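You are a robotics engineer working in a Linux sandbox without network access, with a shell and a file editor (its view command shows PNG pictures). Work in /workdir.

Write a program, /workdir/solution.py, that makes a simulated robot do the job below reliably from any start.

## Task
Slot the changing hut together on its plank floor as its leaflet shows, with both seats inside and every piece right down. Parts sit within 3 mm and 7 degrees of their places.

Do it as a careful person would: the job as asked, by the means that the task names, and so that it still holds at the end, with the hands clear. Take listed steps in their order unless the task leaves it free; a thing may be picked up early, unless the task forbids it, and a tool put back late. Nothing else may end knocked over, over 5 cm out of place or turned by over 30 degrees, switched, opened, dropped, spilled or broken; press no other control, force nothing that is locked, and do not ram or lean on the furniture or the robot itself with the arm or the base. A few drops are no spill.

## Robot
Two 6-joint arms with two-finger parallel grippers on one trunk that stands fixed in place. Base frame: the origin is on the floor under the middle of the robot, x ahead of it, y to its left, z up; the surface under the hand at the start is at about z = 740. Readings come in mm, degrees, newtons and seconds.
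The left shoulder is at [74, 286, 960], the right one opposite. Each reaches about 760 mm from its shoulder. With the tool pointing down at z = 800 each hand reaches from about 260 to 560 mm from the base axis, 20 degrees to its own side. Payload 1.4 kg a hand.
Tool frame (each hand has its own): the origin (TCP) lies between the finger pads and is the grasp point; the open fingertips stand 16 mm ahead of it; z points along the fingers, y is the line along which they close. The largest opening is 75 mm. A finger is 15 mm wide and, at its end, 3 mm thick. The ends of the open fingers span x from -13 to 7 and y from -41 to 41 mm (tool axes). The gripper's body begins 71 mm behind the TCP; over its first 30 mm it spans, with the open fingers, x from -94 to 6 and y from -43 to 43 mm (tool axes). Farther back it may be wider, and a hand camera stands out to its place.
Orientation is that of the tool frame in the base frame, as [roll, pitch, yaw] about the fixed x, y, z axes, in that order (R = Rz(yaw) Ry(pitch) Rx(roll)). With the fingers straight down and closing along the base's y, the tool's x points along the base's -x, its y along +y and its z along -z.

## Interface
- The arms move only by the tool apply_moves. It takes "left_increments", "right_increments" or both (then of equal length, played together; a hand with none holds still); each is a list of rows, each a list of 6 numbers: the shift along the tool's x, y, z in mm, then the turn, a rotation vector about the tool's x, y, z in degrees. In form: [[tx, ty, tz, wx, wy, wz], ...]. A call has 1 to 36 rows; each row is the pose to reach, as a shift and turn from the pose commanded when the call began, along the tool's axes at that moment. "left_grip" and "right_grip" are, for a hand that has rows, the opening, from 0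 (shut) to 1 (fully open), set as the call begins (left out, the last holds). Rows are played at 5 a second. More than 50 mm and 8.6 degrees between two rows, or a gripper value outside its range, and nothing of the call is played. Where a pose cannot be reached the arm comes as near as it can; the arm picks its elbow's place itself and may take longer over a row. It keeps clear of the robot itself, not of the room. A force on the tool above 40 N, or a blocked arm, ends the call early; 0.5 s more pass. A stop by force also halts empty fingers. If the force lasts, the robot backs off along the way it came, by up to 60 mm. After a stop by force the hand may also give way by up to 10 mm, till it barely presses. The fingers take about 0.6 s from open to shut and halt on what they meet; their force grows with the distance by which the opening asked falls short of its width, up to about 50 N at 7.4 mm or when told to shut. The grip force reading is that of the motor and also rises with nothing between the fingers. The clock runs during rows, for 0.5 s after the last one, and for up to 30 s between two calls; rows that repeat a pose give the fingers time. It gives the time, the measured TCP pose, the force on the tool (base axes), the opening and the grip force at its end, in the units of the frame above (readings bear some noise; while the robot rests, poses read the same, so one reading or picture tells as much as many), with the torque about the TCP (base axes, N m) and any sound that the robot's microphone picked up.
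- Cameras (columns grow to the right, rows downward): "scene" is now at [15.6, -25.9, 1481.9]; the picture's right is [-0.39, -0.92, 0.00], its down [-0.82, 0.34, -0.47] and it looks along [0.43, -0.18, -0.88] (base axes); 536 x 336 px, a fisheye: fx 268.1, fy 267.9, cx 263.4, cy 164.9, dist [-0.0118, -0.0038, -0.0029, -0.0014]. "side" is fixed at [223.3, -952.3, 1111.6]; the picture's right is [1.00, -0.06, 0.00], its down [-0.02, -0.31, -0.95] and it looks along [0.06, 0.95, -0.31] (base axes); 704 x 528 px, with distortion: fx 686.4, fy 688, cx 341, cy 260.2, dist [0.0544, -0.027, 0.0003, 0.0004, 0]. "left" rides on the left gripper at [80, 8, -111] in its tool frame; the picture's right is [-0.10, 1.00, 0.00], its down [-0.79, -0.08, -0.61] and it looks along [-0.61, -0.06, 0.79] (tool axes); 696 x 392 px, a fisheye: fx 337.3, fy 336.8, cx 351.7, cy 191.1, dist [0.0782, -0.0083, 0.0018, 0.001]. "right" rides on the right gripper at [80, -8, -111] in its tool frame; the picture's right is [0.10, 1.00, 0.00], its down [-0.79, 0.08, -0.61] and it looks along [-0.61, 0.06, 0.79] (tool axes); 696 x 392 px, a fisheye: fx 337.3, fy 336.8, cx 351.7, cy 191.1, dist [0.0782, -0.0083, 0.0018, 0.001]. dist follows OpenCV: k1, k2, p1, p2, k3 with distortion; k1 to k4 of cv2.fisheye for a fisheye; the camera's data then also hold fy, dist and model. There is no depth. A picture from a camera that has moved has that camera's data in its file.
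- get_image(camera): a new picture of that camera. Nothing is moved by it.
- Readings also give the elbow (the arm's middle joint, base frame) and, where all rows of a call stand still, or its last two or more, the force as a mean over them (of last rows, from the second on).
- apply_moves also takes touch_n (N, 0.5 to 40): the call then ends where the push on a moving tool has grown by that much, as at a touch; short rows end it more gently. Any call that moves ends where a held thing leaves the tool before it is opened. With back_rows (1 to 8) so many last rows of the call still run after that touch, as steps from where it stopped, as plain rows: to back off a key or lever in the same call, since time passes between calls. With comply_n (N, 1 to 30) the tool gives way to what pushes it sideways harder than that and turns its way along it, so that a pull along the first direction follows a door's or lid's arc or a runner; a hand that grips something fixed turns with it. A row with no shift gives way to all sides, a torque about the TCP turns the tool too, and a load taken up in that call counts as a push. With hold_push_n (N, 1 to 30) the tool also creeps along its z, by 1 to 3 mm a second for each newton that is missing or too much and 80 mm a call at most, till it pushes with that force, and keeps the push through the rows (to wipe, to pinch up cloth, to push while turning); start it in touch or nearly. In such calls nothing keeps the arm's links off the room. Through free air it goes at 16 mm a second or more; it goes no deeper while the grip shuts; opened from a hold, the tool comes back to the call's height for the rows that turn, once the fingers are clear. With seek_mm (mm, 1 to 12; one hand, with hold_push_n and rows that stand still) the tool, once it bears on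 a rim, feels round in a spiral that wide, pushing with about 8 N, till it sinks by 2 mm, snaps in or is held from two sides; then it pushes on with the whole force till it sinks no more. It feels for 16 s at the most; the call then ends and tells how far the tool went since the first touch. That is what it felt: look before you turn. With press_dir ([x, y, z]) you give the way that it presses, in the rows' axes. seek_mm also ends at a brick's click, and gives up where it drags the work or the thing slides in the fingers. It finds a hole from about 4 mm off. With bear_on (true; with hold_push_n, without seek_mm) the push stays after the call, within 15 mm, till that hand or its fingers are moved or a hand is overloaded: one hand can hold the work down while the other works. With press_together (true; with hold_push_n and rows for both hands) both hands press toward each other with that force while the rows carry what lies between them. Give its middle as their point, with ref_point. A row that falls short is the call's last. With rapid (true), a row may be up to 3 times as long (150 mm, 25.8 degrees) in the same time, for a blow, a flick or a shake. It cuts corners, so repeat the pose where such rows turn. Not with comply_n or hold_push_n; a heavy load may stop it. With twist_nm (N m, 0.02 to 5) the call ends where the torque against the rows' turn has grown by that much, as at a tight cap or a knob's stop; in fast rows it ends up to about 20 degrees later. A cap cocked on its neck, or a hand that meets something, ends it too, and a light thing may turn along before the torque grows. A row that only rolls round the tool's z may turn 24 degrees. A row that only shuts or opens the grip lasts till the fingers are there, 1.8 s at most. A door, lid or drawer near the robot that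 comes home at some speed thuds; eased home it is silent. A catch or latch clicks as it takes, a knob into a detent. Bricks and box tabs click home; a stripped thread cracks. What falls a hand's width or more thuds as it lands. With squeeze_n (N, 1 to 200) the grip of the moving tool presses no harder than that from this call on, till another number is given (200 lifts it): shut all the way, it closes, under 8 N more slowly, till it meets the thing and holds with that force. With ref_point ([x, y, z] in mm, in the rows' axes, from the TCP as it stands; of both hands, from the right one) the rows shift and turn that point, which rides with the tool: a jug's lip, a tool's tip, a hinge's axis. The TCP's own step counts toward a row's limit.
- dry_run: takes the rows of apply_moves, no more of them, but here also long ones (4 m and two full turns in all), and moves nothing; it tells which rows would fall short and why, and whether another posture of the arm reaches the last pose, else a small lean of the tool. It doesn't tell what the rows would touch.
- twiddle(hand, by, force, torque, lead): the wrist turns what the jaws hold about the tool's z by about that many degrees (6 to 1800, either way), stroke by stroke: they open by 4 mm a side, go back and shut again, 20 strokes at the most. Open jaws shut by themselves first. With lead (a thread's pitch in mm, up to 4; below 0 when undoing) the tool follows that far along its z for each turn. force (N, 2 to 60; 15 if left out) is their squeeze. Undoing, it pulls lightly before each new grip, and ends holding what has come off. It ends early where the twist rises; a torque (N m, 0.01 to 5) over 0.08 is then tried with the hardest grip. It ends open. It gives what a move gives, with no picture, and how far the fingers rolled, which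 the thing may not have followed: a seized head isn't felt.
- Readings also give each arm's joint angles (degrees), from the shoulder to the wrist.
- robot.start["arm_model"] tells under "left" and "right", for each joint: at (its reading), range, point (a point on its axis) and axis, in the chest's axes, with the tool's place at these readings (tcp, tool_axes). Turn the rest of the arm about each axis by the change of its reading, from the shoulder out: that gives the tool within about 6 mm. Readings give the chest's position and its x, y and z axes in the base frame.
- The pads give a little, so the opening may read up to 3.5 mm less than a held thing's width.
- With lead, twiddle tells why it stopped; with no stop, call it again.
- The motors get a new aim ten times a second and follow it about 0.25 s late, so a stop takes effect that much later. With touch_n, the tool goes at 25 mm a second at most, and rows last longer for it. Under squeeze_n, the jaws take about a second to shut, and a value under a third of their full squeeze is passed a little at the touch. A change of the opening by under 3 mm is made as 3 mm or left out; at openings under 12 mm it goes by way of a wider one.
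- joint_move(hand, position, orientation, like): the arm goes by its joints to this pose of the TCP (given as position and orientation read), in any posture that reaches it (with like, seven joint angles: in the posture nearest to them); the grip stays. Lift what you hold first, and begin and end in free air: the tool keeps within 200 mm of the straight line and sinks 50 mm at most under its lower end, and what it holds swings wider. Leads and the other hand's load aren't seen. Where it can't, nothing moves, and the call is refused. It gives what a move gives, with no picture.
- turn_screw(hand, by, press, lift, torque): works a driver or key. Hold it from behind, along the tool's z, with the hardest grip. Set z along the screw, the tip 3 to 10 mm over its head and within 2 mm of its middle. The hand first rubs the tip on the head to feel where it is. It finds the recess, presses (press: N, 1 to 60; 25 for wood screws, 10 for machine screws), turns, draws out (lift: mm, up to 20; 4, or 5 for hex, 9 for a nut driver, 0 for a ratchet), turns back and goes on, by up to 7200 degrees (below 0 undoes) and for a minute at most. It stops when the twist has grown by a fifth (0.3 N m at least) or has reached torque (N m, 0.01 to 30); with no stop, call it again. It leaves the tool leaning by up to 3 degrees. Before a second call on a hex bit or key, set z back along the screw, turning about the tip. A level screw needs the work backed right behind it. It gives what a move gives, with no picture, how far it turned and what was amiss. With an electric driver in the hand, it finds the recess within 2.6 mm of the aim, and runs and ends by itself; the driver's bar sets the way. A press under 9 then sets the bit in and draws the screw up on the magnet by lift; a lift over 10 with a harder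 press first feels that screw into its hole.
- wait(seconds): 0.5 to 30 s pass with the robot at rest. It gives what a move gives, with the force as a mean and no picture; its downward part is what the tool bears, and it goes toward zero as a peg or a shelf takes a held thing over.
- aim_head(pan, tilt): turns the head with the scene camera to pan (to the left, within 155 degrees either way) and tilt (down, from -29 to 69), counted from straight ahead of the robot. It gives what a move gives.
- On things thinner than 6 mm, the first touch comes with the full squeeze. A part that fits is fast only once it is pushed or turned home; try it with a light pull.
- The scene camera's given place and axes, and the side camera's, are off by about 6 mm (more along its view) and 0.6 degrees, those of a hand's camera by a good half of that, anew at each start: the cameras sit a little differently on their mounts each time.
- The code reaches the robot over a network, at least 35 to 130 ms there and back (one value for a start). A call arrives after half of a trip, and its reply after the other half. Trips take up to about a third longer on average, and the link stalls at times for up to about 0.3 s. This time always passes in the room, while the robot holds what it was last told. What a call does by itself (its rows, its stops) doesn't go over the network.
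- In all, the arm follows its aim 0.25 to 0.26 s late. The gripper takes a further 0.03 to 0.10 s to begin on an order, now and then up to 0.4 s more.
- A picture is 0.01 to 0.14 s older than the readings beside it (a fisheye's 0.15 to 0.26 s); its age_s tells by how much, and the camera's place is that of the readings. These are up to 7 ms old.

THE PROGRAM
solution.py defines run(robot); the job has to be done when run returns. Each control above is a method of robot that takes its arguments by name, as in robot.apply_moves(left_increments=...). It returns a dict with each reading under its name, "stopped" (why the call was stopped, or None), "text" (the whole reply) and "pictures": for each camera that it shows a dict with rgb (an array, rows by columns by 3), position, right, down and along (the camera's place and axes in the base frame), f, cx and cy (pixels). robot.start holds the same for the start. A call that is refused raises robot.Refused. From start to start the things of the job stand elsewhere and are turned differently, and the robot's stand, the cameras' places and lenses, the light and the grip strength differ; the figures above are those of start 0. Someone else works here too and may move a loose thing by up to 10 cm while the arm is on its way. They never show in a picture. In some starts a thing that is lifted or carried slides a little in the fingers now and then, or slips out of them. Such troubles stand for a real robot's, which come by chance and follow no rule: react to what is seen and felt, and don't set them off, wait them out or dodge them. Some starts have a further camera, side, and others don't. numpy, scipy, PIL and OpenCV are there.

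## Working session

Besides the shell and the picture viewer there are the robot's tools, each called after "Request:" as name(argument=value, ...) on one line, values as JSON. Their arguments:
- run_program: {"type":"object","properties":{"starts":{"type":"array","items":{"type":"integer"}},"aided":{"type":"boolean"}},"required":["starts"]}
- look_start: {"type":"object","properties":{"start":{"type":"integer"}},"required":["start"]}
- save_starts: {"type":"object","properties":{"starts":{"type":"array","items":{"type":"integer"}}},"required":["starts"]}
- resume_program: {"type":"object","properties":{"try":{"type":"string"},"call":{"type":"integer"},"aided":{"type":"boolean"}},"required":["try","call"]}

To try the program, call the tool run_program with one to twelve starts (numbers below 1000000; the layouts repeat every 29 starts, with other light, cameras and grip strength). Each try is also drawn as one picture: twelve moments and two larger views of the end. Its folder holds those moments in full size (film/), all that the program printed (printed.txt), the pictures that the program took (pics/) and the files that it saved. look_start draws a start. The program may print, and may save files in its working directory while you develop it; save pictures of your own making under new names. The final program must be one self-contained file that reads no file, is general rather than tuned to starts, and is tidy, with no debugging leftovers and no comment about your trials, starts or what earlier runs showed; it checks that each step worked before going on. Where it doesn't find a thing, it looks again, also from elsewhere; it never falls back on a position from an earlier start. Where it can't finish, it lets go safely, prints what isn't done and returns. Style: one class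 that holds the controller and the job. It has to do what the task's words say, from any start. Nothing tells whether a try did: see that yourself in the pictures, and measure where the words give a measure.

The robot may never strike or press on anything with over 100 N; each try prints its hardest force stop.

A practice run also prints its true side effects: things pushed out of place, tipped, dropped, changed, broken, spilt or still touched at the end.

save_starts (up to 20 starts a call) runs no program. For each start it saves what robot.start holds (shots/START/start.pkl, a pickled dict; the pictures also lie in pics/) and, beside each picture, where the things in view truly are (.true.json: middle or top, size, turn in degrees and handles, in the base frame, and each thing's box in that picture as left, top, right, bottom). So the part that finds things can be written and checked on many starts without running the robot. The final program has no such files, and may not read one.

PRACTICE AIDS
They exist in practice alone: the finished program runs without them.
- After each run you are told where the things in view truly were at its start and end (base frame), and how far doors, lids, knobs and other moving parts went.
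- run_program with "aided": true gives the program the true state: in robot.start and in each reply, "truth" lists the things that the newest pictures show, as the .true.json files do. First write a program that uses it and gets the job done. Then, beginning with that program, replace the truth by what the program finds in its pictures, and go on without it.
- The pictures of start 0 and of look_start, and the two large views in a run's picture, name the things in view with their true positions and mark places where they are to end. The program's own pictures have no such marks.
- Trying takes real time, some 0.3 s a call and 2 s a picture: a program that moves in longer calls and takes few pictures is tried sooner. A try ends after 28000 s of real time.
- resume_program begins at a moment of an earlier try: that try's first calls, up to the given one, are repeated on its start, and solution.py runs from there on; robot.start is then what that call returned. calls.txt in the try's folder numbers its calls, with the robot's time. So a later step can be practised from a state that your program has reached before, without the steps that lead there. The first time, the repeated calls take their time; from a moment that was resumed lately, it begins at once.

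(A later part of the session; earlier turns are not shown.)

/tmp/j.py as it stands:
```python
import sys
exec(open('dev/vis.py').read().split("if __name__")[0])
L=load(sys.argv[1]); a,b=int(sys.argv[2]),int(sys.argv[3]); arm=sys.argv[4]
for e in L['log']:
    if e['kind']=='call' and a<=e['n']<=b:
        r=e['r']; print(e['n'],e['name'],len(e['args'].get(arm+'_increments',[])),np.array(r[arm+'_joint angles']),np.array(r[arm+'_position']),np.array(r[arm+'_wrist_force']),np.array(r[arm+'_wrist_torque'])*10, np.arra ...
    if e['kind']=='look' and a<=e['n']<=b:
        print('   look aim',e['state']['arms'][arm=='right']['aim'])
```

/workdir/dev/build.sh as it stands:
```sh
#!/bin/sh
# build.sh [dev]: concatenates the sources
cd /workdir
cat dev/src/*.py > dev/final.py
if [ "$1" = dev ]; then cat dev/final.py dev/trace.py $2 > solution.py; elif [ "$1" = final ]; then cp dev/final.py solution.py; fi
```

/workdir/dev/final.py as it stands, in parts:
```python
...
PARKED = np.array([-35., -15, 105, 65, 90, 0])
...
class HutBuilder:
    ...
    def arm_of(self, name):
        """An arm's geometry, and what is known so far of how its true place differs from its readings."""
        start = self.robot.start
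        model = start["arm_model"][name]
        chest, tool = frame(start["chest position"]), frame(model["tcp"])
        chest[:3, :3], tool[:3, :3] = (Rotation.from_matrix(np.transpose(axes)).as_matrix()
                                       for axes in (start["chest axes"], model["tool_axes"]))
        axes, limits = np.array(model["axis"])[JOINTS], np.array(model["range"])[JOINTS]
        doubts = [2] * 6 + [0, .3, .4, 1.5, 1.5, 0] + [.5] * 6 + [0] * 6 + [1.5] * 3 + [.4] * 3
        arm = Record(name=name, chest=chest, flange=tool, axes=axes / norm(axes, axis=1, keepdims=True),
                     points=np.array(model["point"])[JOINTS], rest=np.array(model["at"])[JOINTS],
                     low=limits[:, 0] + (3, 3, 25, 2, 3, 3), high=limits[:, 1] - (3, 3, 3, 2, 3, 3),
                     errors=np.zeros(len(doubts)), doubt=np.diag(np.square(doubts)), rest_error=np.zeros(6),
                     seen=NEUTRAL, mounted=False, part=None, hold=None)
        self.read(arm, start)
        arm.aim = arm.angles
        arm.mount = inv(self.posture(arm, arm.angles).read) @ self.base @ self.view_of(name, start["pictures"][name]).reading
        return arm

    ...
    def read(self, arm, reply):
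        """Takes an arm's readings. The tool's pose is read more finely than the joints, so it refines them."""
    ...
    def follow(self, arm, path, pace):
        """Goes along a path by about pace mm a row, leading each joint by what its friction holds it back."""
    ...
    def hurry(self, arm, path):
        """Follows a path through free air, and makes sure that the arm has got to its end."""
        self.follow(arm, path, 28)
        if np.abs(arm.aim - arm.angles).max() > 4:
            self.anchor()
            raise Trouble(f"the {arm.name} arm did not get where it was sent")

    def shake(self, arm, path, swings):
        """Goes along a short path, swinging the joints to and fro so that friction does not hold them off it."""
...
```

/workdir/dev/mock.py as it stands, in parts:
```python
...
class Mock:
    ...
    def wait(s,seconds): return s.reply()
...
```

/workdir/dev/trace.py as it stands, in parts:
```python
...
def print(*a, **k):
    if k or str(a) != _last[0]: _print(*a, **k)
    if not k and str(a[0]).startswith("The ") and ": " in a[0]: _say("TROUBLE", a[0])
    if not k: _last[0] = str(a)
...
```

```bash
cd /workdir; sed -n 1,30p dev/seats.py; cat dev/mock.py
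```

```text
# seats.py [N...]: plans the seats of layouts, with true places
import sys,os,time
args=sys.argv[1:]; sys.argv=['x','0']
exec(open('/workdir/dev/mock.py').read().split("if __name__")[0])
exec(open('/workdir/dev/final.py').read())
def world(n):
    w=Mock(n).w
    for a in w.arms: a.errors[:]=0; a.aim=a.angles=PARKED; a.gap=30; w.update(a)
    for p in w.parts: p.seen=True
    return w
def chain(w,p):
    s=''
    for k in range(4):
        t=time.time()
        try: m=w.plan(p)
        except (Trouble,W['Trouble']) as e: return s+f' NONE({time.time()-t:.0f}s)'
        final=any(m.goal is g for g in p.goals); a=m.arm
        a.gap=w.opening(a,p,m.grip,m.postures[0]); r1=w.route(a,m.postures[2]); gap=a.gap
        a.aim=a.angles=m.postures[1]; a.part=p; a.hold=inv(m.grip.pose); a.gap=m.grip.width
        r2=w.route(a,list(w.stations(a,m.goal@m.grip.pose,w.hover(p,m.goal)@m.grip.pose))[1][0]); a.part=None; a.aim=a.angles=PARKED
        f=lambda T:' '.join(_ang(T).split(']')[1].split()[:3])
        s+=f" | {a.name[0]} w{m.grip.width}/{gap:.0f} c{m.cost:.0f} {f(p.pose@m.approach)} -> {'' if final else (m.goal[:2,3].round().tolist(),round(np.degrees(np.arccos(m.goal[2,2]))))} {f(m.goal@m.grip.pose)}{'' if r1 else ' NOWAY1'}{'' if r2 else ' NOWAY2'} {time.time()-t:.0f}s"
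        if final: p.pose=m.goal; p.loose=False; return s
        lie=max(p.lies or [SAME],key=lambda l:l[2,:3]@m.goal[2,:3]); p.pose=flat(*m.goal[:2,3],w.ground(*m.goal[:2,3]),np.degrees(np.arctan2(m.goal[1,0],m.goal[0,0])))@lie if p.lies else m.goal
    return s+' LOOP'
if __name__=='__main__':
  for n in map(int,args or range(29)):
    w=world(n)
    for p in w.steps[:2]: print(n,(inv(w.base)@p.pose)[:2,3].round(),chain(w,p),flush=True)
# mock.py N [Fx Fy]: runs the program against a simple stand-in for the simulator
import sys,os,json,glob,pickle
os.environ['OMP_NUM_THREADS']='1';os.environ['OPENBLAS_NUM_THREADS']='1'
n=int(sys.argv[1])
W={};exec(open('/workdir/dev/final.py').read(),W)
exec(open('/workdir/dev/final.py').read()+open('/workdir/dev/trace.py').read())
cv2.setNumThreads(1)
def layout(n):
    T={}
    for f in glob.glob(f'/workdir/shots/{n}/pics/*.true.json'):
        for t in list(json.load(open(f)).values())[0] if 'things' not in json.load(open(f)) else json.load(open(f))['things']: T[(t['name'],tuple(t['centre']))]=t
    d=list(T.values()); F=None
    for t in d:
        if t['name']=='plank floor': F=np.array(t['centre'][:2])
    for t in d:
        if F is None and t['name']=='hut work board': F=np.array(t['centre'][:2])+(20,0)
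        if F is None and t['name']=='doorway wall': F=np.array(t['centre'][:2])+(-68,245)
    loose=[]
    for t in d:
        if t['name'] in('cabin seat','cabin roof'):
            c=np.array(t['centre'])-(*F,762); h=14 if 'seat' in t['name'] else 30.5
            loose.append((t['name'][6:],flat(*c,t['yaw'])@frame(turn=(t['tilt'],0,0))@frame((0,0,-h))))
    return F,loose
class Mock:
    mock=True
    class Refused(Exception): pass
    def __init__(s,n):
        s.start=pickle.load(open(f'/workdir/shots/{n}/start.pkl','rb')); s.rng=np.random.default_rng(n)
        F,loose=layout(n)
        if len(sys.argv)>3: F=np.array([float(x) for x in sys.argv[2:4]])
        s.w=w=W['HutBuilder'](s); s.k=k=W['HutBuilder'](s); s.t=0
        w.base=w.beam.pose=flat(-F[0],-F[1],-762) if F[0]<500 else inv(flat(485,F[1]-1,762,-3.4)); k.base=np.eye(4)
        for a in k.arms: a.low=a.low-(3,3,14,2,3,3); a.high=a.high+(3,3,3,2,3,3); a.cmd=k.posture(a,a.angles).read
        for a in w.arms:
            a.errors[:6]=s.rng.normal(0,1.2,6); a.errors[6:12]=(0,.1,.1,.3,.3,0); a.mount=a.mount@frame(s.rng.normal(0,2.5,3),s.rng.normal(0,.2,3)); w.update(a)
        for p in w.parts:
            if p.pose is None:
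                i=[i for i,l in enumerate(loose) if l[0]==p.name]
                p.pose=loose.pop(i[0])[1] if i else flat(-38,-245,-16,90) if p.name=='roof' else flat(-150,-120,-16,30)
                if p.name=='seat': p.pose=raised(p.pose,w.ground(*p.pose[:2,3])-apply(p.pose,p.skin)[:,2].min())
        s.homes=[(p.name.split()[-1],q) for p in w.steps for q in p.goals[:1]+([p.pose] if not p.loose else [])]
        s.head=(0,69); s.worst={}
    def reply(s,stopped=None,text=''):
        r=dict(stopped=stopped,text=text,time=s.t,pictures={})
        for a,b in zip(s.k.arms,s.w.arms):
            T=s.k.posture(a,b.angles).read; q=np.zeros(7); q[JOINTS]=b.angles
            r.update({a.name+'_position':T[:3,3].round(1),a.name+'_orientation':Rotation.from_matrix(T[:3,:3]).as_euler('xyz',degrees=True).round(1),a.name+'_joint angles':q.round(1),a.name+'_finger_gap':b.gap,a.name+'_wrist_force':[0,0,0]})
        return r
    def aim_head(s,pan,tilt): s.head=(pan,tilt); return s.reply()
    def wait(s,seconds): return s.reply()
    def joint_move(s,hand,position,orientation,like):
        a=s.k.arms[hand=='right']; a.cmd=frame(position); a.cmd[:3,:3]=Rotation.from_euler('xyz',orientation,degrees=True).as_matrix(); return s.reply()
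    def apply_moves(s,**kw):
        w=s.w; text=''
        for a,b in zip(s.k.arms,w.arms):
            rows=kw.get(a.name+'_increments')
            if rows is None: continue
            assert 1<=len(rows)<=36
            g=kw.get(a.name+'_grip')
            if g is not None:
                assert 0<=g<=1
                b.gap=75*g
                if b.part and g>0:
                    p=b.part; b.part=None
                    near=[q for nm,q in s.homes if nm==p.name.split()[-1] and norm((q[:3,3]-p.pose[:3,3])*(1,1,.4))<4]
                    if near: p.pose=min((near[0]@flat(0,0,0,t) for t in(0,180)),key=lambda q:norm(difference(q,p.pose)))
                    else:
                        yaw=np.degrees(np.arctan2(p.pose[1,0],p.pose[0,0])); lie=max(p.lies or [SAME],key=lambda l:l[2,:3]@p.pose[2,:3])
                        print('  mock: free release',p.name,six(p.pose)); p.pose=flat(*p.pose[:2,3],w.ground(*p.pose[:2,3]),yaw)@lie
                if g==0 and b.part: b.gap=b.was
                elif g==0:
                    for p in w.steps:
                        P=apply(inv(b.tool)@p.pose,p.skin); m=(P[:,2]<16)&(P[:,2]>-30)&(P[:,0]<6)&(P[:,0]>P[:,2]-22)&(np.abs(P[:,1])<b.was/2+1)
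                        if m.sum()>2:
                            h=inv(b.tool)@p.pose; j=np.abs(h[1,:3]).argmax(); y=h[:3,j]*np.sign(h[1,j])
                            h=frame(turn=np.degrees(np.cross(y,(0,1,0))))@h; P=apply(h,p.skin); y0=(P[:,1].max()+P[:,1].min())/2 if p.name!='roof' else h[1,3]
                            b.hold=frame((0,-y0,0))@h; b.part=p; b.gap=(np.ptp(P[:,1]) if p.name!='roof' else 14)-.7
                b.was=b.gap
            c0=a.cmd; prev=np.eye(4)
            o=w.other(b); solids=[x for i,x in enumerate(w.obstacles(b.part)) if i not in(4,5)]+[x.shape.planes@inv(x.pose) for x in w.hand(o.tool,o.gap)]
            for i,r in enumerate(rows):
                D=frame(r[:3],r[3:]); d=difference(prev,D); prev=D
                if norm(d[:3])>50 or norm(d[3:])>8.6: raise s.Refused(str(d))
                a.cmd=c0@D; a.angles,miss=s.k.solve(a,a.cmd,a.angles)
                if norm(miss)>2: text='hand out of reach'; print('  mock: out of reach',a.angles,miss)
                if i%2==0 and len(rows)>3 and not (b.part and norm(b.part.pose[:2,3]-_T.move.goal[:2,3])<25):
                    po=w.posture(b,a.angles); pts=apply(po.tool,np.vstack([x+(0,sd*b.gap/2,0) for sd,x in w.finger_skin.items()]+[w.palm_skin]))
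                    if b.part and rows and norm(d[:3])>12: pts=np.vstack([pts,apply(po.tool@b.hold,b.part.skin)])
                    ds=w.distance(pts,solids)
                    if ds.min()<-1.4: _say('  mock: HIT',a.name,round(ds.min(),1),pts[ds.argmin()],b.part and b.part.name)
            b.angles=a.angles+s.rng.normal(0,.04,6); w.update(b)
            if b.part:
                p=b.part; near=[q for nm,q in s.homes if nm==p.name.split()[-1] and norm((q[:3,3]-p.pose[:3,3])*(1,1,.2))<3]
                dz=near[0][2,3]-p.pose[2,3] if near else w.ground(*p.pose[:2,3])-apply(p.pose,p.skin)[:,2].min() if p.lies else 0
                if dz>0: b.angles=w.solve(b,raised(b.tool,dz),b.angles)[0]; w.update(b)
            s.t+=.2*len(rows)+.6
        return s.reply(None,text)
    def get_image(s,camera):
        w=s.w; P=dict(s.start['pictures'][camera])
        if camera=='scene':
            given=frame((15,0,1471),(0,0,s.head[0]))@frame(turn=(0,s.head[1],0))@np.array([[0,0,1,0],[-1,0,0,0],[0,-1,0,0],[0,0,0,1.]])
            pose=w.base@given@frame((3,-4,5),(.4,-.4,.3))
        else:
            b=w.arms[camera=='right']; pose=b.tool@b.mount; given=inv(w.base)@pose
        P.update(position=given[:3,3],right=given[:3,0],down=given[:3,1],along=given[:3,2])
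        things=[w.board,w.beam]+w.parts+[x for a in w.arms for x in w.hand(a.tool,a.gap)]
        im=w.render(w.lens_of(camera,P),pose,[(x.shape,x.pose) for x in things])[0]
        P['rgb']=np.clip(cv2.GaussianBlur(im.astype('f4'),(0,0),.8)*.85+s.rng.normal(0,2,im.shape),0,255).astype('u1'); s.t+=.1
        return dict(pictures={camera:P},text='')
if __name__=='__main__':
    d='/tmp/mock/'+'_'.join(sys.argv[1:]); os.makedirs(d,exist_ok=True); os.chdir(d)
    m=Mock(n); run(m)
    print(sys.argv[1:],'sim',round(m.t),'real',round(_time.time()-_T.t0),'pics',len(_T.pics),[p.name for p in m.w.steps if min(norm(q.goals[0][:3,3]-p.pose[:3,3]) for q in m.w.steps if q.name==p.name)>1])
```

```bash
cd /workdir; dev/build.sh; cp dev/final.py /tmp/final_v7.py; (python dev/tab.py '.' 10 20 12 14 1 3 > /tmp/t27.txt 2>&1 &) ; sleep 5; sed -i 's/low=limits\[:, 0\] + (3, 3, 25, 2, 3, 3)/low=limits[:, 0] + (3, 3, 38, 2, 3, 3)/' dev/src/15_arms.py; dev/build.sh; sed -i 's/a.low=a.low-(3,3,14,2,3,3)/a.low=a.low-(3,3,27,2,3,3)/' dev/mock.py; time python dev/tab.py '.' 10 20 12 14 1 3 > /tmp/t40.txt 2>&1; sleep 20; cat /tmp/t27.txt; echo; cat /tmp/t40.txt
```

```text
10 [ 460 -130]  SEA |r c3 y-2p0 e132>y-90p-0 e66  SEA |rW c8 y-113p35 e132>[12]y120p-38 e91 10s |r c2 y30p10 e98>y-90p10 e70  GAB |r c3 y0p45 e72>y0p45 e122  GAB |r c4 y0p50 e61>y0p50 e120  GAB |l c3 y0p40 e103>y0p40 e67  PLA |r c18 y90p30 e27>y90p30 e59 49s  DOO |r c4 y90p10 e66>y90p10 e80 14s  PUR |r c5 y0p40 e83>y0p40 e135  PIN |l c4 y0p35 e113>y0p35 e77  FEN |r c2 y90p10 e83>y90p10 e117  FEN |l c2 y-90p15 e126>y-90p15 e73  ROO |r c2 y-90p-0 e102>y-90p-0 e68  FLA |l c2 y90p16 e103>[2]y-90p18 e109 |r c3 y90p42 e70>y90p42 e75
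20 [460 -80]  SEA |r c4 y20p-5 e123>y-90p-5 e61  SEA |r c2 y-58p5 e129>y-90p5 e66  GAB |r c4 y0p50 e61>y0p50 e123  GAB |l c3 y0p45 e109>y0p45 e67  GAB |l c2 y0p30 e95>y0p30 e67  PLA |r c18 y90p30 e35>y90p30 e50 45s  DOO |r c4 y90p20 e68>y90p20 e79 13s  PUR |r c5 y0p45 e69>y0p45 e134  PIN |r c4 y0p35 e78>y0p35 e105  FEN |r c2 y90p10 e65>y90p10 e112  FEN |l c2 y-90p10 e129>y-90p10 e81  ROO |r c3 y-90p-10 e103>y-90p-10 e68  FLA |l c1 y90p21 e106>[2]y-90p23 e113 |r c4 y90p47 e60>y90p47 e75
12 [460 -30]  SEA |r c4 y-82p35 e135>y90p35 e61 16s  SEA |r c3 y24p-0 e127>y-90p-0 e61  GAB |l c4 y0p50 e114>y0p50 e66  GAB |l c3 y0p35 e102>y0p35 e69  GAB |l c1 y0p25 e91>y0p25 e73  PLA |r c17 y90p30 e31>y90p30 e54 40s  DOO |r c5 y90p20 e67>y90p20 e82 13s  PUR |l c5 y0p40 e141>y0p40 e81  PIN |l c4 y0p35 e131>y0p35 e105  FEN |r c3 y90p25 e71>y90p25 e114  FEN |l c2 y-90p10 e133>y-90p10 e94  ROO |r c3 y-90p-20 e105>y-90p-20 e69  FLA |l c6 y90p41 e103>y-90p43 e58
14 [460  70]  SEA |l c3 y-84p10 e66>y90p10 e60  SEA |r c3 y-37p15 e145>[0]y30p15 e57 11s |l c4 y30p35 e102>y-90p35 e69  GAB |l c2 y0p30 e98>y0p30 e70  GAB |l c2 y0p20 e85>y0p20 e72  GAB |l c1 y0p15 e76>y0p15 e76  PLA |r c18 y90p45 e42>y90p45 e46 38s  DOO |r c5 y90p30 e70>y90p30 e69 11s  PUR |l c5 y0p40 e147>y0p40 e108  PIN |l c4 y0p35 e140>y0p35 e123  FEN |l c2 y-90p10 e134>y-90p10 e83  FEN |l c2 y-90p10 e134>y-90p10 e111  ROO |r c4 y90p50 e111>y90p50 e64 8s  FLA |l c3 y90p36 e114>y-90p38 e68
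1 [485 -81]  SEA |r c4 y-23p-15 e111>y-90p-15 e60 11s  SEA |r c3 y83p-5 e140>y-90p-5 e64  GAB |r c6 y0p55 e55>y0p55 e122  GAB |l c4 y0p50 e104>y0p50 e68  GAB |l c3 y0p40 e96>y0p40 e74  PLA |r c22 y90p30 e27>y90p30 e52 35s  DOO |r c5 y90p20 e63>y90p20 e69 13s  PUR |l c5 y0p50 e138>y0p50 e72  PIN |l c4 y0p35 e117>y0p35 e88  FEN |r c3 y90p20 e69>y90p20 e112  FEN |l c2 y-90p10 e120>y-90p10 e74  ROO |r c3 y-86p40 e106>y90p40 e68  FLA |l c1 y-90p29 e100>[2]y90p27 e92 |r c7 y90p47 e42>y90p47 e68

10 [ 460 -130]  SEA |r c3 y-2p0 e132>y-90p-0 e66  SEA |rW c8 y-113p35 e132>[12]y120p-38 e91 10s |r c2 y30p10 e98>y-90p10 e70  GAB |r c3 y0p45 e72>y0p45 e122  GAB |r c4 y0p50 e61>y0p50 e120  GAB |l c3 y0p40 e103>y0p40 e67  PLA |r c18 y90p30 e40>y90p30 e59 46s  DOO |r c4 y90p10 e66>y90p10 e80 16s  PUR |r c5 y0p40 e83>y0p40 e135  PIN |l c4 y0p35 e113>y0p35 e77  FEN |r c2 y90p10 e83>y90p10 e117  FEN |l c2 y-90p15 e126>y-90p15 e73  ROO |r c2 y-90p-0 e102>y-90p-0 e68  FLA |l c2 y90p16 e103>[2]y-90p18 e109 |r c3 y90p42 e70>y90p42 e75
20 [460 -80]  SEA |r c4 y20p-5 e123>y-90p-5 e61  SEA |r c2 y-58p5 e129>y-90p5 e66  GAB |r c4 y0p50 e61>y0p50 e123  GAB |l c3 y0p45 e109>y0p45 e67  GAB |l c2 y0p30 e95>y0p30 e67  PLA |r c18 y90p30 e40>y90p30 e62 41s  DOO |r c4 y90p20 e68>y90p20 e79 12s  PUR |r c5 y0p45 e69>y0p45 e134  PIN |r c4 y0p35 e78>y0p35 e105  FEN |r c2 y90p10 e65>y90p10 e112  FEN |l c2 y-90p10 e129>y-90p10 e81  ROO |r c3 y-90p-10 e103>y-90p-10 e68  FLA |l c1 y90p21 e106>[2]y-90p23 e113 |r c4 y90p47 e60>y90p47 e75
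12 [460 -30]  SEA |r c4 y-82p35 e135>y90p35 e61 16s  SEA |r c3 y24p-0 e127>y-90p-0 e61  GAB |l c4 y0p50 e114>y0p50 e66  GAB |l c3 y0p35 e102>y0p35 e69  GAB |l c1 y0p25 e91>y0p25 e73  PLA |r c17 y90p30 e40>y90p30 e54 34s  DOO |r c5 y90p20 e67>y90p20 e82 12s  PUR |l c5 y0p40 e141>y0p40 e81  PIN |l c4 y0p35 e131>y0p35 e105  FEN |r c3 y90p25 e71>y90p25 e114  FEN |l c2 y-90p10 e133>y-90p10 e94  ROO |r c3 y-90p-20 e105>y-90p-20 e69  FLA |l c6 y90p41 e103>y-90p43 e58
14 [460  70]  SEA |l c3 y-84p10 e66>y90p10 e60  SEA |r c3 y-37p15 e145>[0]y30p15 e57 11s |l c4 y30p35 e102>y-90p35 e69  GAB |l c2 y0p30 e98>y0p30 e70  GAB |l c2 y0p20 e85>y0p20 e72  GAB |l c1 y0p15 e76>y0p15 e76  PLA |r c20 y90p45 e42>y90p45 e46 35s  DOO |r c5 y90p30 e70>y90p30 e69 12s  PUR |l c5 y0p40 e147>y0p40 e108  PIN |l c4 y0p35 e140>y0p35 e123  FEN |l c2 y-90p10 e134>y-90p10 e83  FEN |l c2 y-90p10 e134>y-90p10 e111  ROO |r c4 y90p50 e111>y90p50 e64 8s  FLA |l c3 y90p36 e114>y-90p38 e68
1 [485 -81]  SEA |r c4 y-23p-15 e111>y-90p-15 e60 11s  SEA |r c3 y83p-5 e140>y-90p-5 e64  GAB |r c6 y0p55 e55>y0p55 e122  GAB |l c4 y0p50 e104>y0p50 e68  GAB |l c3 y0p40 e96>y0p40 e74  PLA |r c23 y90p30 e40>y90p30 e52 33s  DOO |r c5 y90p20 e63>y90p20 e69 11s  PUR |l c5 y0p50 e138>y0p50 e72  PIN |l c4 y0p35 e117>y0p35 e88  FEN |r c3 y90p20 e69>y90p20 e112  FEN |l c2 y-90p10 e120>y-90p10 e74  ROO |r c3 y-86p40 e106>y90p40 e68  FLA |l c1 y-90p29 e100>[2]y90p27 e92 |r c7 y90p47 e42>y90p47 e68
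3 [485 -31]  SEA |r c5 y-64p40 e133>y90p40 e57 15s  SEA |r c4 y106p-15 e147>y-90p-15 e65  GAB |l c4 y0p50 e105>y0p50 e62  GAB |l c3 y0p40 e97>y0p40 e70  GAB |l c2 y0p30 e85>y0p30 e71  PLA |r c22 y90p45 e40>y90p45 e58 30s  DOO |r c5 y90p30 e63>y90p30 e82 11s  PUR |l c4 y0p40 e134>y0p40 e79  PIN |l c4 y0p35 e124>y0p35 e100  FEN |r c4 y90p30 e68>y90p30 e112  FEN |l c2 y-90p10 e123>y-90p10 e86  ROO |r c4 y90p45 e103>y90p45 e68  FLA |l c1 y90p21 e99>[2]y-45p23 e112 |l c5 y-45p58 e137>y-90p58 e60
real	9m14.775s
user	8m56.754s
sys	0m2.058s
```

```bash
cd /workdir; cat > dev/e14.py <<'E'
def dev_run(b):
    for arm in b.arms: b.hurry(arm, list(np.linspace(arm.aim, PARKED, 20)))
    arm = b.arms[1]
    arm.low[2] = 20
    def wob():
        ps=[]
        for i in range(6):
            r=b.robot.wait(seconds=.5+.07*i); ps.append(r['right_position'])
        b.read(arm,r)
        return np.round(np.ptp(ps[2:],axis=0).max(),1)
    for e in 52,48,44,41,38,35,32,28:
        q=np.array([-25,55-(e-33)*.4,e,78,100,78.])
        q0=np.array([-25,20,70,70,100,40.])
        try:
            b.follow(arm,list(np.linspace(arm.aim,q0,12)),28)
            b.follow(arm,list(np.linspace(arm.aim,q,12)),28); w1=wob()
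            b.shake(arm,[q,q],4); w2=wob()
            print(e,w1,w2,arm.angles,flush=True)
        except Trouble as t: print(e,t)
    b.follow(arm,list(np.linspace(arm.aim,PARKED,12)),28)
E
dev/build.sh dev dev/e14.py
```

```text
(no output)
```

Request:
run_program(starts=[68,52])

```text
start 68: the program ran to its end; ended at 219 s after 123 calls; force stops 0; side effects: none; picture: runs/028_start68/film.png
truly, at the start (base frame, mm): cabin seat middle [292.0, -330.0, 760.0], turned 178.0 degrees; cabin seat middle [284.0, -507.0, 749.0], turned 157.0 degrees; striped gable middle [520.0, 40.0, 809.0], turned 0.0 degrees; striped gable middle [520.0, 90.0, 809.0], turned 0.0 degrees; striped gable middle [520.0, 140.0, 809.0], turned 0.0 degrees; plain cabin wall middle [575.0, -375.0, 787.0], turned -90.0 degrees; doorway wall middle [528.0, -375.0, 787.0], turned -90.0 degrees; pink cabin door middle [405.0, 40.0, 783.0], turned 0.0 degrees; purple cabin door middle [405.0, 90.0, 783.0], turned 0.0 degrees; picket fence middle [325.0, 50.0, 772.0], turned -90.0 degrees; picket fence middle [325.0, 140.0, 772.0], turned -90.0 degrees; cabin roof middle [422.0, -375.0, 776.0], turned -90.0 degrees; pennant flag middle [405.0, 175.0, 779.0], turned 90.0 degrees; plank floor middle [460.0, -130.0, 754.0], turned -90.0 degrees; hut work board middle [440.0, -130.0, 750.0], turned -90.0 degrees; changing hut leaflet middle [765.0, -191.0, 873.0], turned -93.0 degrees
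truly, at the end (base frame, mm): cabin seat middle [292.0, -330.0, 760.0], turned 178.0 degrees; cabin seat middle [284.0, -507.0, 749.0], turned 157.0 degrees; striped gable middle [520.0, 40.0, 809.0], turned 0.0 degrees; striped gable middle [520.0, 90.0, 809.0], turned 0.0 degrees; striped gable middle [520.0, 140.0, 809.0], turned 0.0 degrees; plain cabin wall middle [575.0, -375.0, 787.0], turned -90.0 degrees; doorway wall middle [528.0, -375.0, 787.0], turned -90.0 degrees; pink cabin door middle [405.0, 40.0, 783.0], turned 0.0 degrees; purple cabin door middle [405.0, 90.0, 783.0], turned 0.0 degrees; picket fence middle [325.0, 50.0, 772.0], turned -90.0 degrees; picket fence middle [325.0, 140.0, 772.0], turned -90.0 degrees; cabin roof middle [422.0, -375.0, 776.0], turned -90.0 degrees; pennant flag middle [405.0, 175.0, 779.0], turned 90.0 degrees
52 0.1 0.1 [-25.0  47.4  52.9  77.4 100.0  78.0]
48 0.0 0.1 [-25.0  48.9  48.4  77.5 100.0  78.0]
44 0.2 0.1 [-25.0  50.2  45.2  77.4 100.0  78.0]
41 0.1 1.5 [-24.9  53.2  41.3  77.8 100.1  78.0]
38 0.4 0.1 [-25.0  53.7  37.6  78.2 100.0  77.9]
35 0.9 0.1 [-25.0  55.5  34.6  77.7 100.1  78.1]
32 0.7 0.1 [-25.0  56.1  31.9  76.6 100.0  78.0]
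28 0.2 0.0 [-24.9  58.4  26.5  73.7 100.1  78.2]

start 52: the program ran to its end; ended at 222 s after 123 calls; force stops 0; side effects: none; picture: runs/028_start52/film.png
truly, at the start (base frame, mm): cabin seat middle [212.0, -47.0, 760.0], turned 28.0 degrees; cabin seat middle [186.0, -125.0, 760.0], turned 135.0 degrees; striped gable middle [420.0, 240.0, 809.0], turned 0.0 degrees; striped gable middle [420.0, 290.0, 809.0], turned 0.0 degrees; striped gable middle [420.0, 340.0, 809.0], turned 0.0 degrees; plain cabin wall middle [475.0, -175.0, 787.0], turned -90.0 degrees; doorway wall middle [428.0, -175.0, 787.0], turned -90.0 degrees; pink cabin door middle [305.0, 240.0, 783.0], turned 0.0 degrees; purple cabin door middle [305.0, 290.0, 783.0], turned 0.0 degrees; picket fence middle [225.0, 250.0, 772.0], turned -90.0 degrees; picket fence middle [225.0, 340.0, 772.0], turned -90.0 degrees; cabin roof middle [322.0, -175.0, 776.0], turned -90.0 degrees; pennant flag middle [305.0, 375.0, 779.0], turned 90.0 degrees; plank floor middle [360.0, 70.0, 754.0], turned -90.0 degrees; hut work board middle [340.0, 70.0, 750.0], turned -90.0 degrees; changing hut leaflet middle [664.0, 53.0, 873.0], turned -99.0 degrees
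truly, at the end (base frame, mm): cabin seat middle [212.0, -47.0, 760.0], turned 28.0 degrees; cabin seat middle [186.0, -125.0, 760.0], turned 135.0 degrees; striped gable middle [420.0, 240.0, 809.0], turned 0.0 degrees; striped gable middle [420.0, 290.0, 809.0], turned 0.0 degrees; striped gable middle [420.0, 340.0, 809.0], turned 0.0 degrees; plain cabin wall middle [475.0, -175.0, 787.0], turned -90.0 degrees; doorway wall middle [428.0, -175.0, 787.0], turned -90.0 degrees; pink cabin door middle [305.0, 240.0, 783.0], turned 0.0 degrees; purple cabin door middle [305.0, 290.0, 783.0], turned 0.0 degrees; picket fence middle [225.0, 250.0, 772.0], turned -90.0 degrees; picket fence middle [225.0, 340.0, 772.0], turned -90.0 degrees; cabin roof middle [322.0, -175.0, 776.0], turned -90.0 degrees; pennant flag middle [305.0, 375.0, 779.0], turned 90.0 degrees; tower staircase middle [475.0, -450.0, 775.0], turned -90.0 degrees; slide tower middle [475.0, -530.0, 781.0], turned -90.0 degrees; striped lifebuoy middle [425.0, -595.0, 746.0], turned -90.0 degrees
52 0.2 3.3 [-25.0  47.6  52.3  77.9 100.1  78.0]
48 0.8 0.1 [-25.0  49.0  48.0  78.1 100.0  77.8]
44 0.2 0.2 [-25.0  50.7  43.4  77.6 100.1  78.0]
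41 0.3 0.1 [-25.0  51.8  41.1  77.9 100.0  77.9]
38 0.3 0.2 [-25.0  53.8  38.3  77.9 100.0  78.0]
35 0.2 0.3 [-25.0  55.4  35.5  78.1 100.0  78.1]
32 0.2 0.1 [-25.0  55.6  32.7  77.8  99.9  77.9]
28 0.4 0.1 [-25.0  56.1  28.8  77.5 100.0  78.2]
```

```bash
cd /workdir; cat runs/028_start68/trace.txt | cut -c1-200; python /tmp/j.py 028_start68 76 122 right | awk 'NR%1==0' | cut -c1-140 | grep -v "^.*wait.*xx" | awk '/apply/ || (++k%3==0)'; python /tmp/j.py 028_start52 106 122 right | cut -c1-140 | awk '/apply/ || (++k%3==0)'
```

```text
[   26|  13]     shake c11 e53 off [-0.7  0.3 -4.2] F [ 4.4 -1.7  1.3]
[   52|  27]     shake c26 e48 off [ 0.9  0.1 -1.2] F [ 0.8 -1.0  0.8]
[   78|  39]     shake c41 e45 off [-1.0  0.3 -1.2] F [ 6.1 -2.2  2.9]
[  104|  52]     shake c56 e41 off [ -0.5   0.7 -11.6] F [11.0 -3.8  2.4]
[  129|  64]     shake c71 e37 off [ 0.9 -0.3 -3.6] F [ 8.1 -3.6  2.8]
[  155|  80]     shake c86 e34 off [ 2.8 -1.0 -8.2] F [ 8.5 -3.9  2.3]
[  181|  95]     shake c101 e32 off [ 6.0 -2.5 -4.1] F [ 6.9 -3.5  1.3]
[  207| 111]     shake c116 e26 off [19.8 -8.4  0.5] F [ 2.4 -0.9 -1.3]
[  218| 118] END rss 232
78 apply_moves 11 [-24.9  20.4   0.0  70.1  70.0 100.0  40.6] [ 428.8 -472.1 1025.0] [ 3.1 -2.2  2.2] [ 0.2 -0.1 -0.1] [ 162.0 -347.0 1206.9
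79 apply_moves 11 [-24.9  55.8   0.0  36.6  77.9 100.0  77.9] [ 535.1 -506.1  915.0] [ 4.1 -1.9 -1.8] [0.4 0.9 0.7] [ 276.0 -400.0 1109.2]
80 wait 0 [-24.9  55.6   0.0  36.6  77.9 100.0  77.9] [ 535.2 -506.1  916.4] [ 3.4 -1.6 -1.6] [0.1 0.6 0.1] [ 276.0 -400.0 1109.2]
83 wait 0 [-24.9  55.6   0.0  36.5  77.9 100.0  77.9] [ 535.4 -506.3  917.2] [ 3.8 -2.2 -1.1] [0.2 0.1 0.3] [ 276.0 -400.0 1109.2]
86 apply_moves 25 [-24.9  55.6   0.0  34.3  77.7 100.1  78.1] [ 543.1 -510.1  928.4] [ 8.5 -3.9  2.3] [ 0.2 -0.1  0.0] [ 276.0 -400.0 1109.1
87 wait 0 [-25.0  55.6   0.0  34.5  77.7 100.1  78.1] [ 542.3 -509.9  927.3] [ 9.8 -3.3  3.0] [-0.4 -0.2  0.0] [ 276.0 -400.0 1109.1]
90 wait 0 [-25.0  55.5   0.0  34.6  77.7 100.1  78.1] [ 542.2 -509.9  927.4] [ 8.8 -3.5  2.5] [ 0.0 -0.4 -0.2] [ 275.2 -399.9 1109.0]
93 apply_moves 11 [-24.9  20.0   0.0  69.8  69.9 100.1  40.4] [ 430.0 -472.2 1029.9] [ 4.2 -1.7  2.3] [ 0.0 -0.4 -0.9] [ 159.8 -345.9 1208.1
94 apply_moves 11 [-24.9  56.8   0.0  33.3  76.7 100.1  77.7] [ 549.0 -512.1  923.5] [ 4.1 -2.3 -1.0] [-0.4 -0.8  0.8] [ 279.0 -401.0 1105.0
95 wait 0 [-24.9  56.7   0.0  33.4  76.7 100.1  77.8] [ 548.9 -512.0  923.2] [ 0.1  0.1 -3.8] [-0.4 -0.8  0.7] [ 277.9 -401.0 1105.0]
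98 wait 0 [-24.9  56.7   0.0  33.4  76.7 100.1  77.8] [ 549.1 -512.1  924.0] [ 0.9 -0.7 -2.5] [-0.5 -0.5  0.7] [ 277.9 -401.0 1105.0]
101 apply_moves 25 [-25.0  56.2   0.0  31.7  76.6 100.0  78.0] [ 554.1 -515.3  937.2] [ 6.9 -3.5  1.3] [-1.0 -1.6 -0.4] [ 277.0 -400.8 1106.
102 wait 0 [-25.0  56.2   0.0  31.8  76.6 100.0  78.0] [ 553.8 -515.2  936.9] [ 6.2 -3.1  1.3] [-0.8 -1.0  0.3] [ 277.0 -400.8 1106.9]
105 wait 0 [-25.0  56.1   0.0  31.9  76.6 100.0  78.0] [ 553.7 -515.2  936.9] [ 6.8 -3.7 -0.2] [-0.7 -1.7 -0.1] [ 277.0 -400.8 1106.9]
108 apply_moves 11 [-24.9  20.6   0.0  68.8  69.8 100.0  40.5] [ 433.9 -474.2 1031.2] [ 4.5 -2.5  3.3] [0.0 0.1 0.0] [ 162.0 -347.1 1207.0]
109 apply_moves 11 [-25.0  55.9   0.0  30.5  74.8 100.0  77.7] [ 563.7 -519.7  948.0] [-10.5   4.0  -6.5] [-1.3 -2.9  0.6] [ 276.2 -400.9 11
110 wait 0 [-25.0  55.8   0.0  29.7  74.6 100.0  77.7] [ 566.8 -521.0  953.3] [-10.1   4.2  -4.1] [-1.7 -3.3  0.5] [ 276.2 -400.9 1108.0]
113 wait 0 [-25.0  55.9   0.0  29.2  74.6 100.0  77.7] [ 568.0 -521.7  956.1] [-9.3  4.2 -3.7] [-1.7 -3.1  0.5] [ 276.2 -400.9 1108.0]
116 apply_moves 25 [-24.9  58.5   0.0  26.4  73.7 100.1  78.2] [ 577.8 -525.8  948.2] [ 2.4 -0.9 -1.3] [-2.3 -4.9  0.4] [ 281.9 -402.8 1097.
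117 wait 0 [-24.9  58.4   0.0  26.4  73.7 100.1  78.2] [ 577.9 -525.9  948.3] [ 2.2 -1.1 -1.9] [-2.1 -5.1 -0.1] [ 281.9 -402.8 1097.9]
120 wait 0 [-24.9  58.4   0.0  26.4  73.7 100.1  78.2] [ 577.8 -525.8  948.4] [ 3.1 -1.2 -0.7] [-2.0 -5.1  0.4] [ 281.9 -402.8 1097.9]
108 apply_moves 11 [-25.1  20.3   0.0  70.5  69.6  99.8  39.9] [ 428.2 -473.0 1023.7] [1.0 0.0 0.0] [ 0.0 -0.2  0.1] [ 161.1 -347.1 1207.8]
109 apply_moves 11 [-24.9  57.1   0.0  29.5  77.6  99.9  78.0] [ 555.8 -515.1  939.4] [-1.4  0.9 -2.1] [0.1 0.1 0.6] [ 279.0 -402.0 1104.1]
110 wait 0 [-24.9  57.1   0.0  29.5  77.6  99.9  78.0] [ 555.9 -515.1  939.5] [-2.0  1.0 -1.9] [0.4 0.1 0.3] [ 279.0 -402.0 1104.1]
113 wait 0 [-24.9  57.1   0.0  29.5  77.6  99.9  78.0] [ 556.0 -515.1  939.9] [-2.8  2.0 -2.3] [0.1 0.0 0.4] [ 279.0 -402.0 1104.1]
116 apply_moves 25 [-24.9  56.1   0.0  29.0  77.2 100.0  78.2] [ 559.5 -516.7  952.1] [-8.4  3.9 -2.8] [-0.2 -0.7 -0.2] [ 277.1 -401.0 1106.
117 wait 0 [-24.9  56.1   0.0  29.0  77.5 100.0  78.2] [ 558.2 -516.6  951.8] [-8.7  4.0 -3.3] [-0.5 -0.7 -0.1] [ 277.1 -401.0 1106.9]
120 wait 0 [-24.9  56.1   0.0  28.9  77.5 100.0  78.2] [ 558.4 -516.7  951.9] [-7.3  3.6 -3.1] [-0.1 -0.7 -0.3] [ 277.1 -401.0 1106.9]
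```

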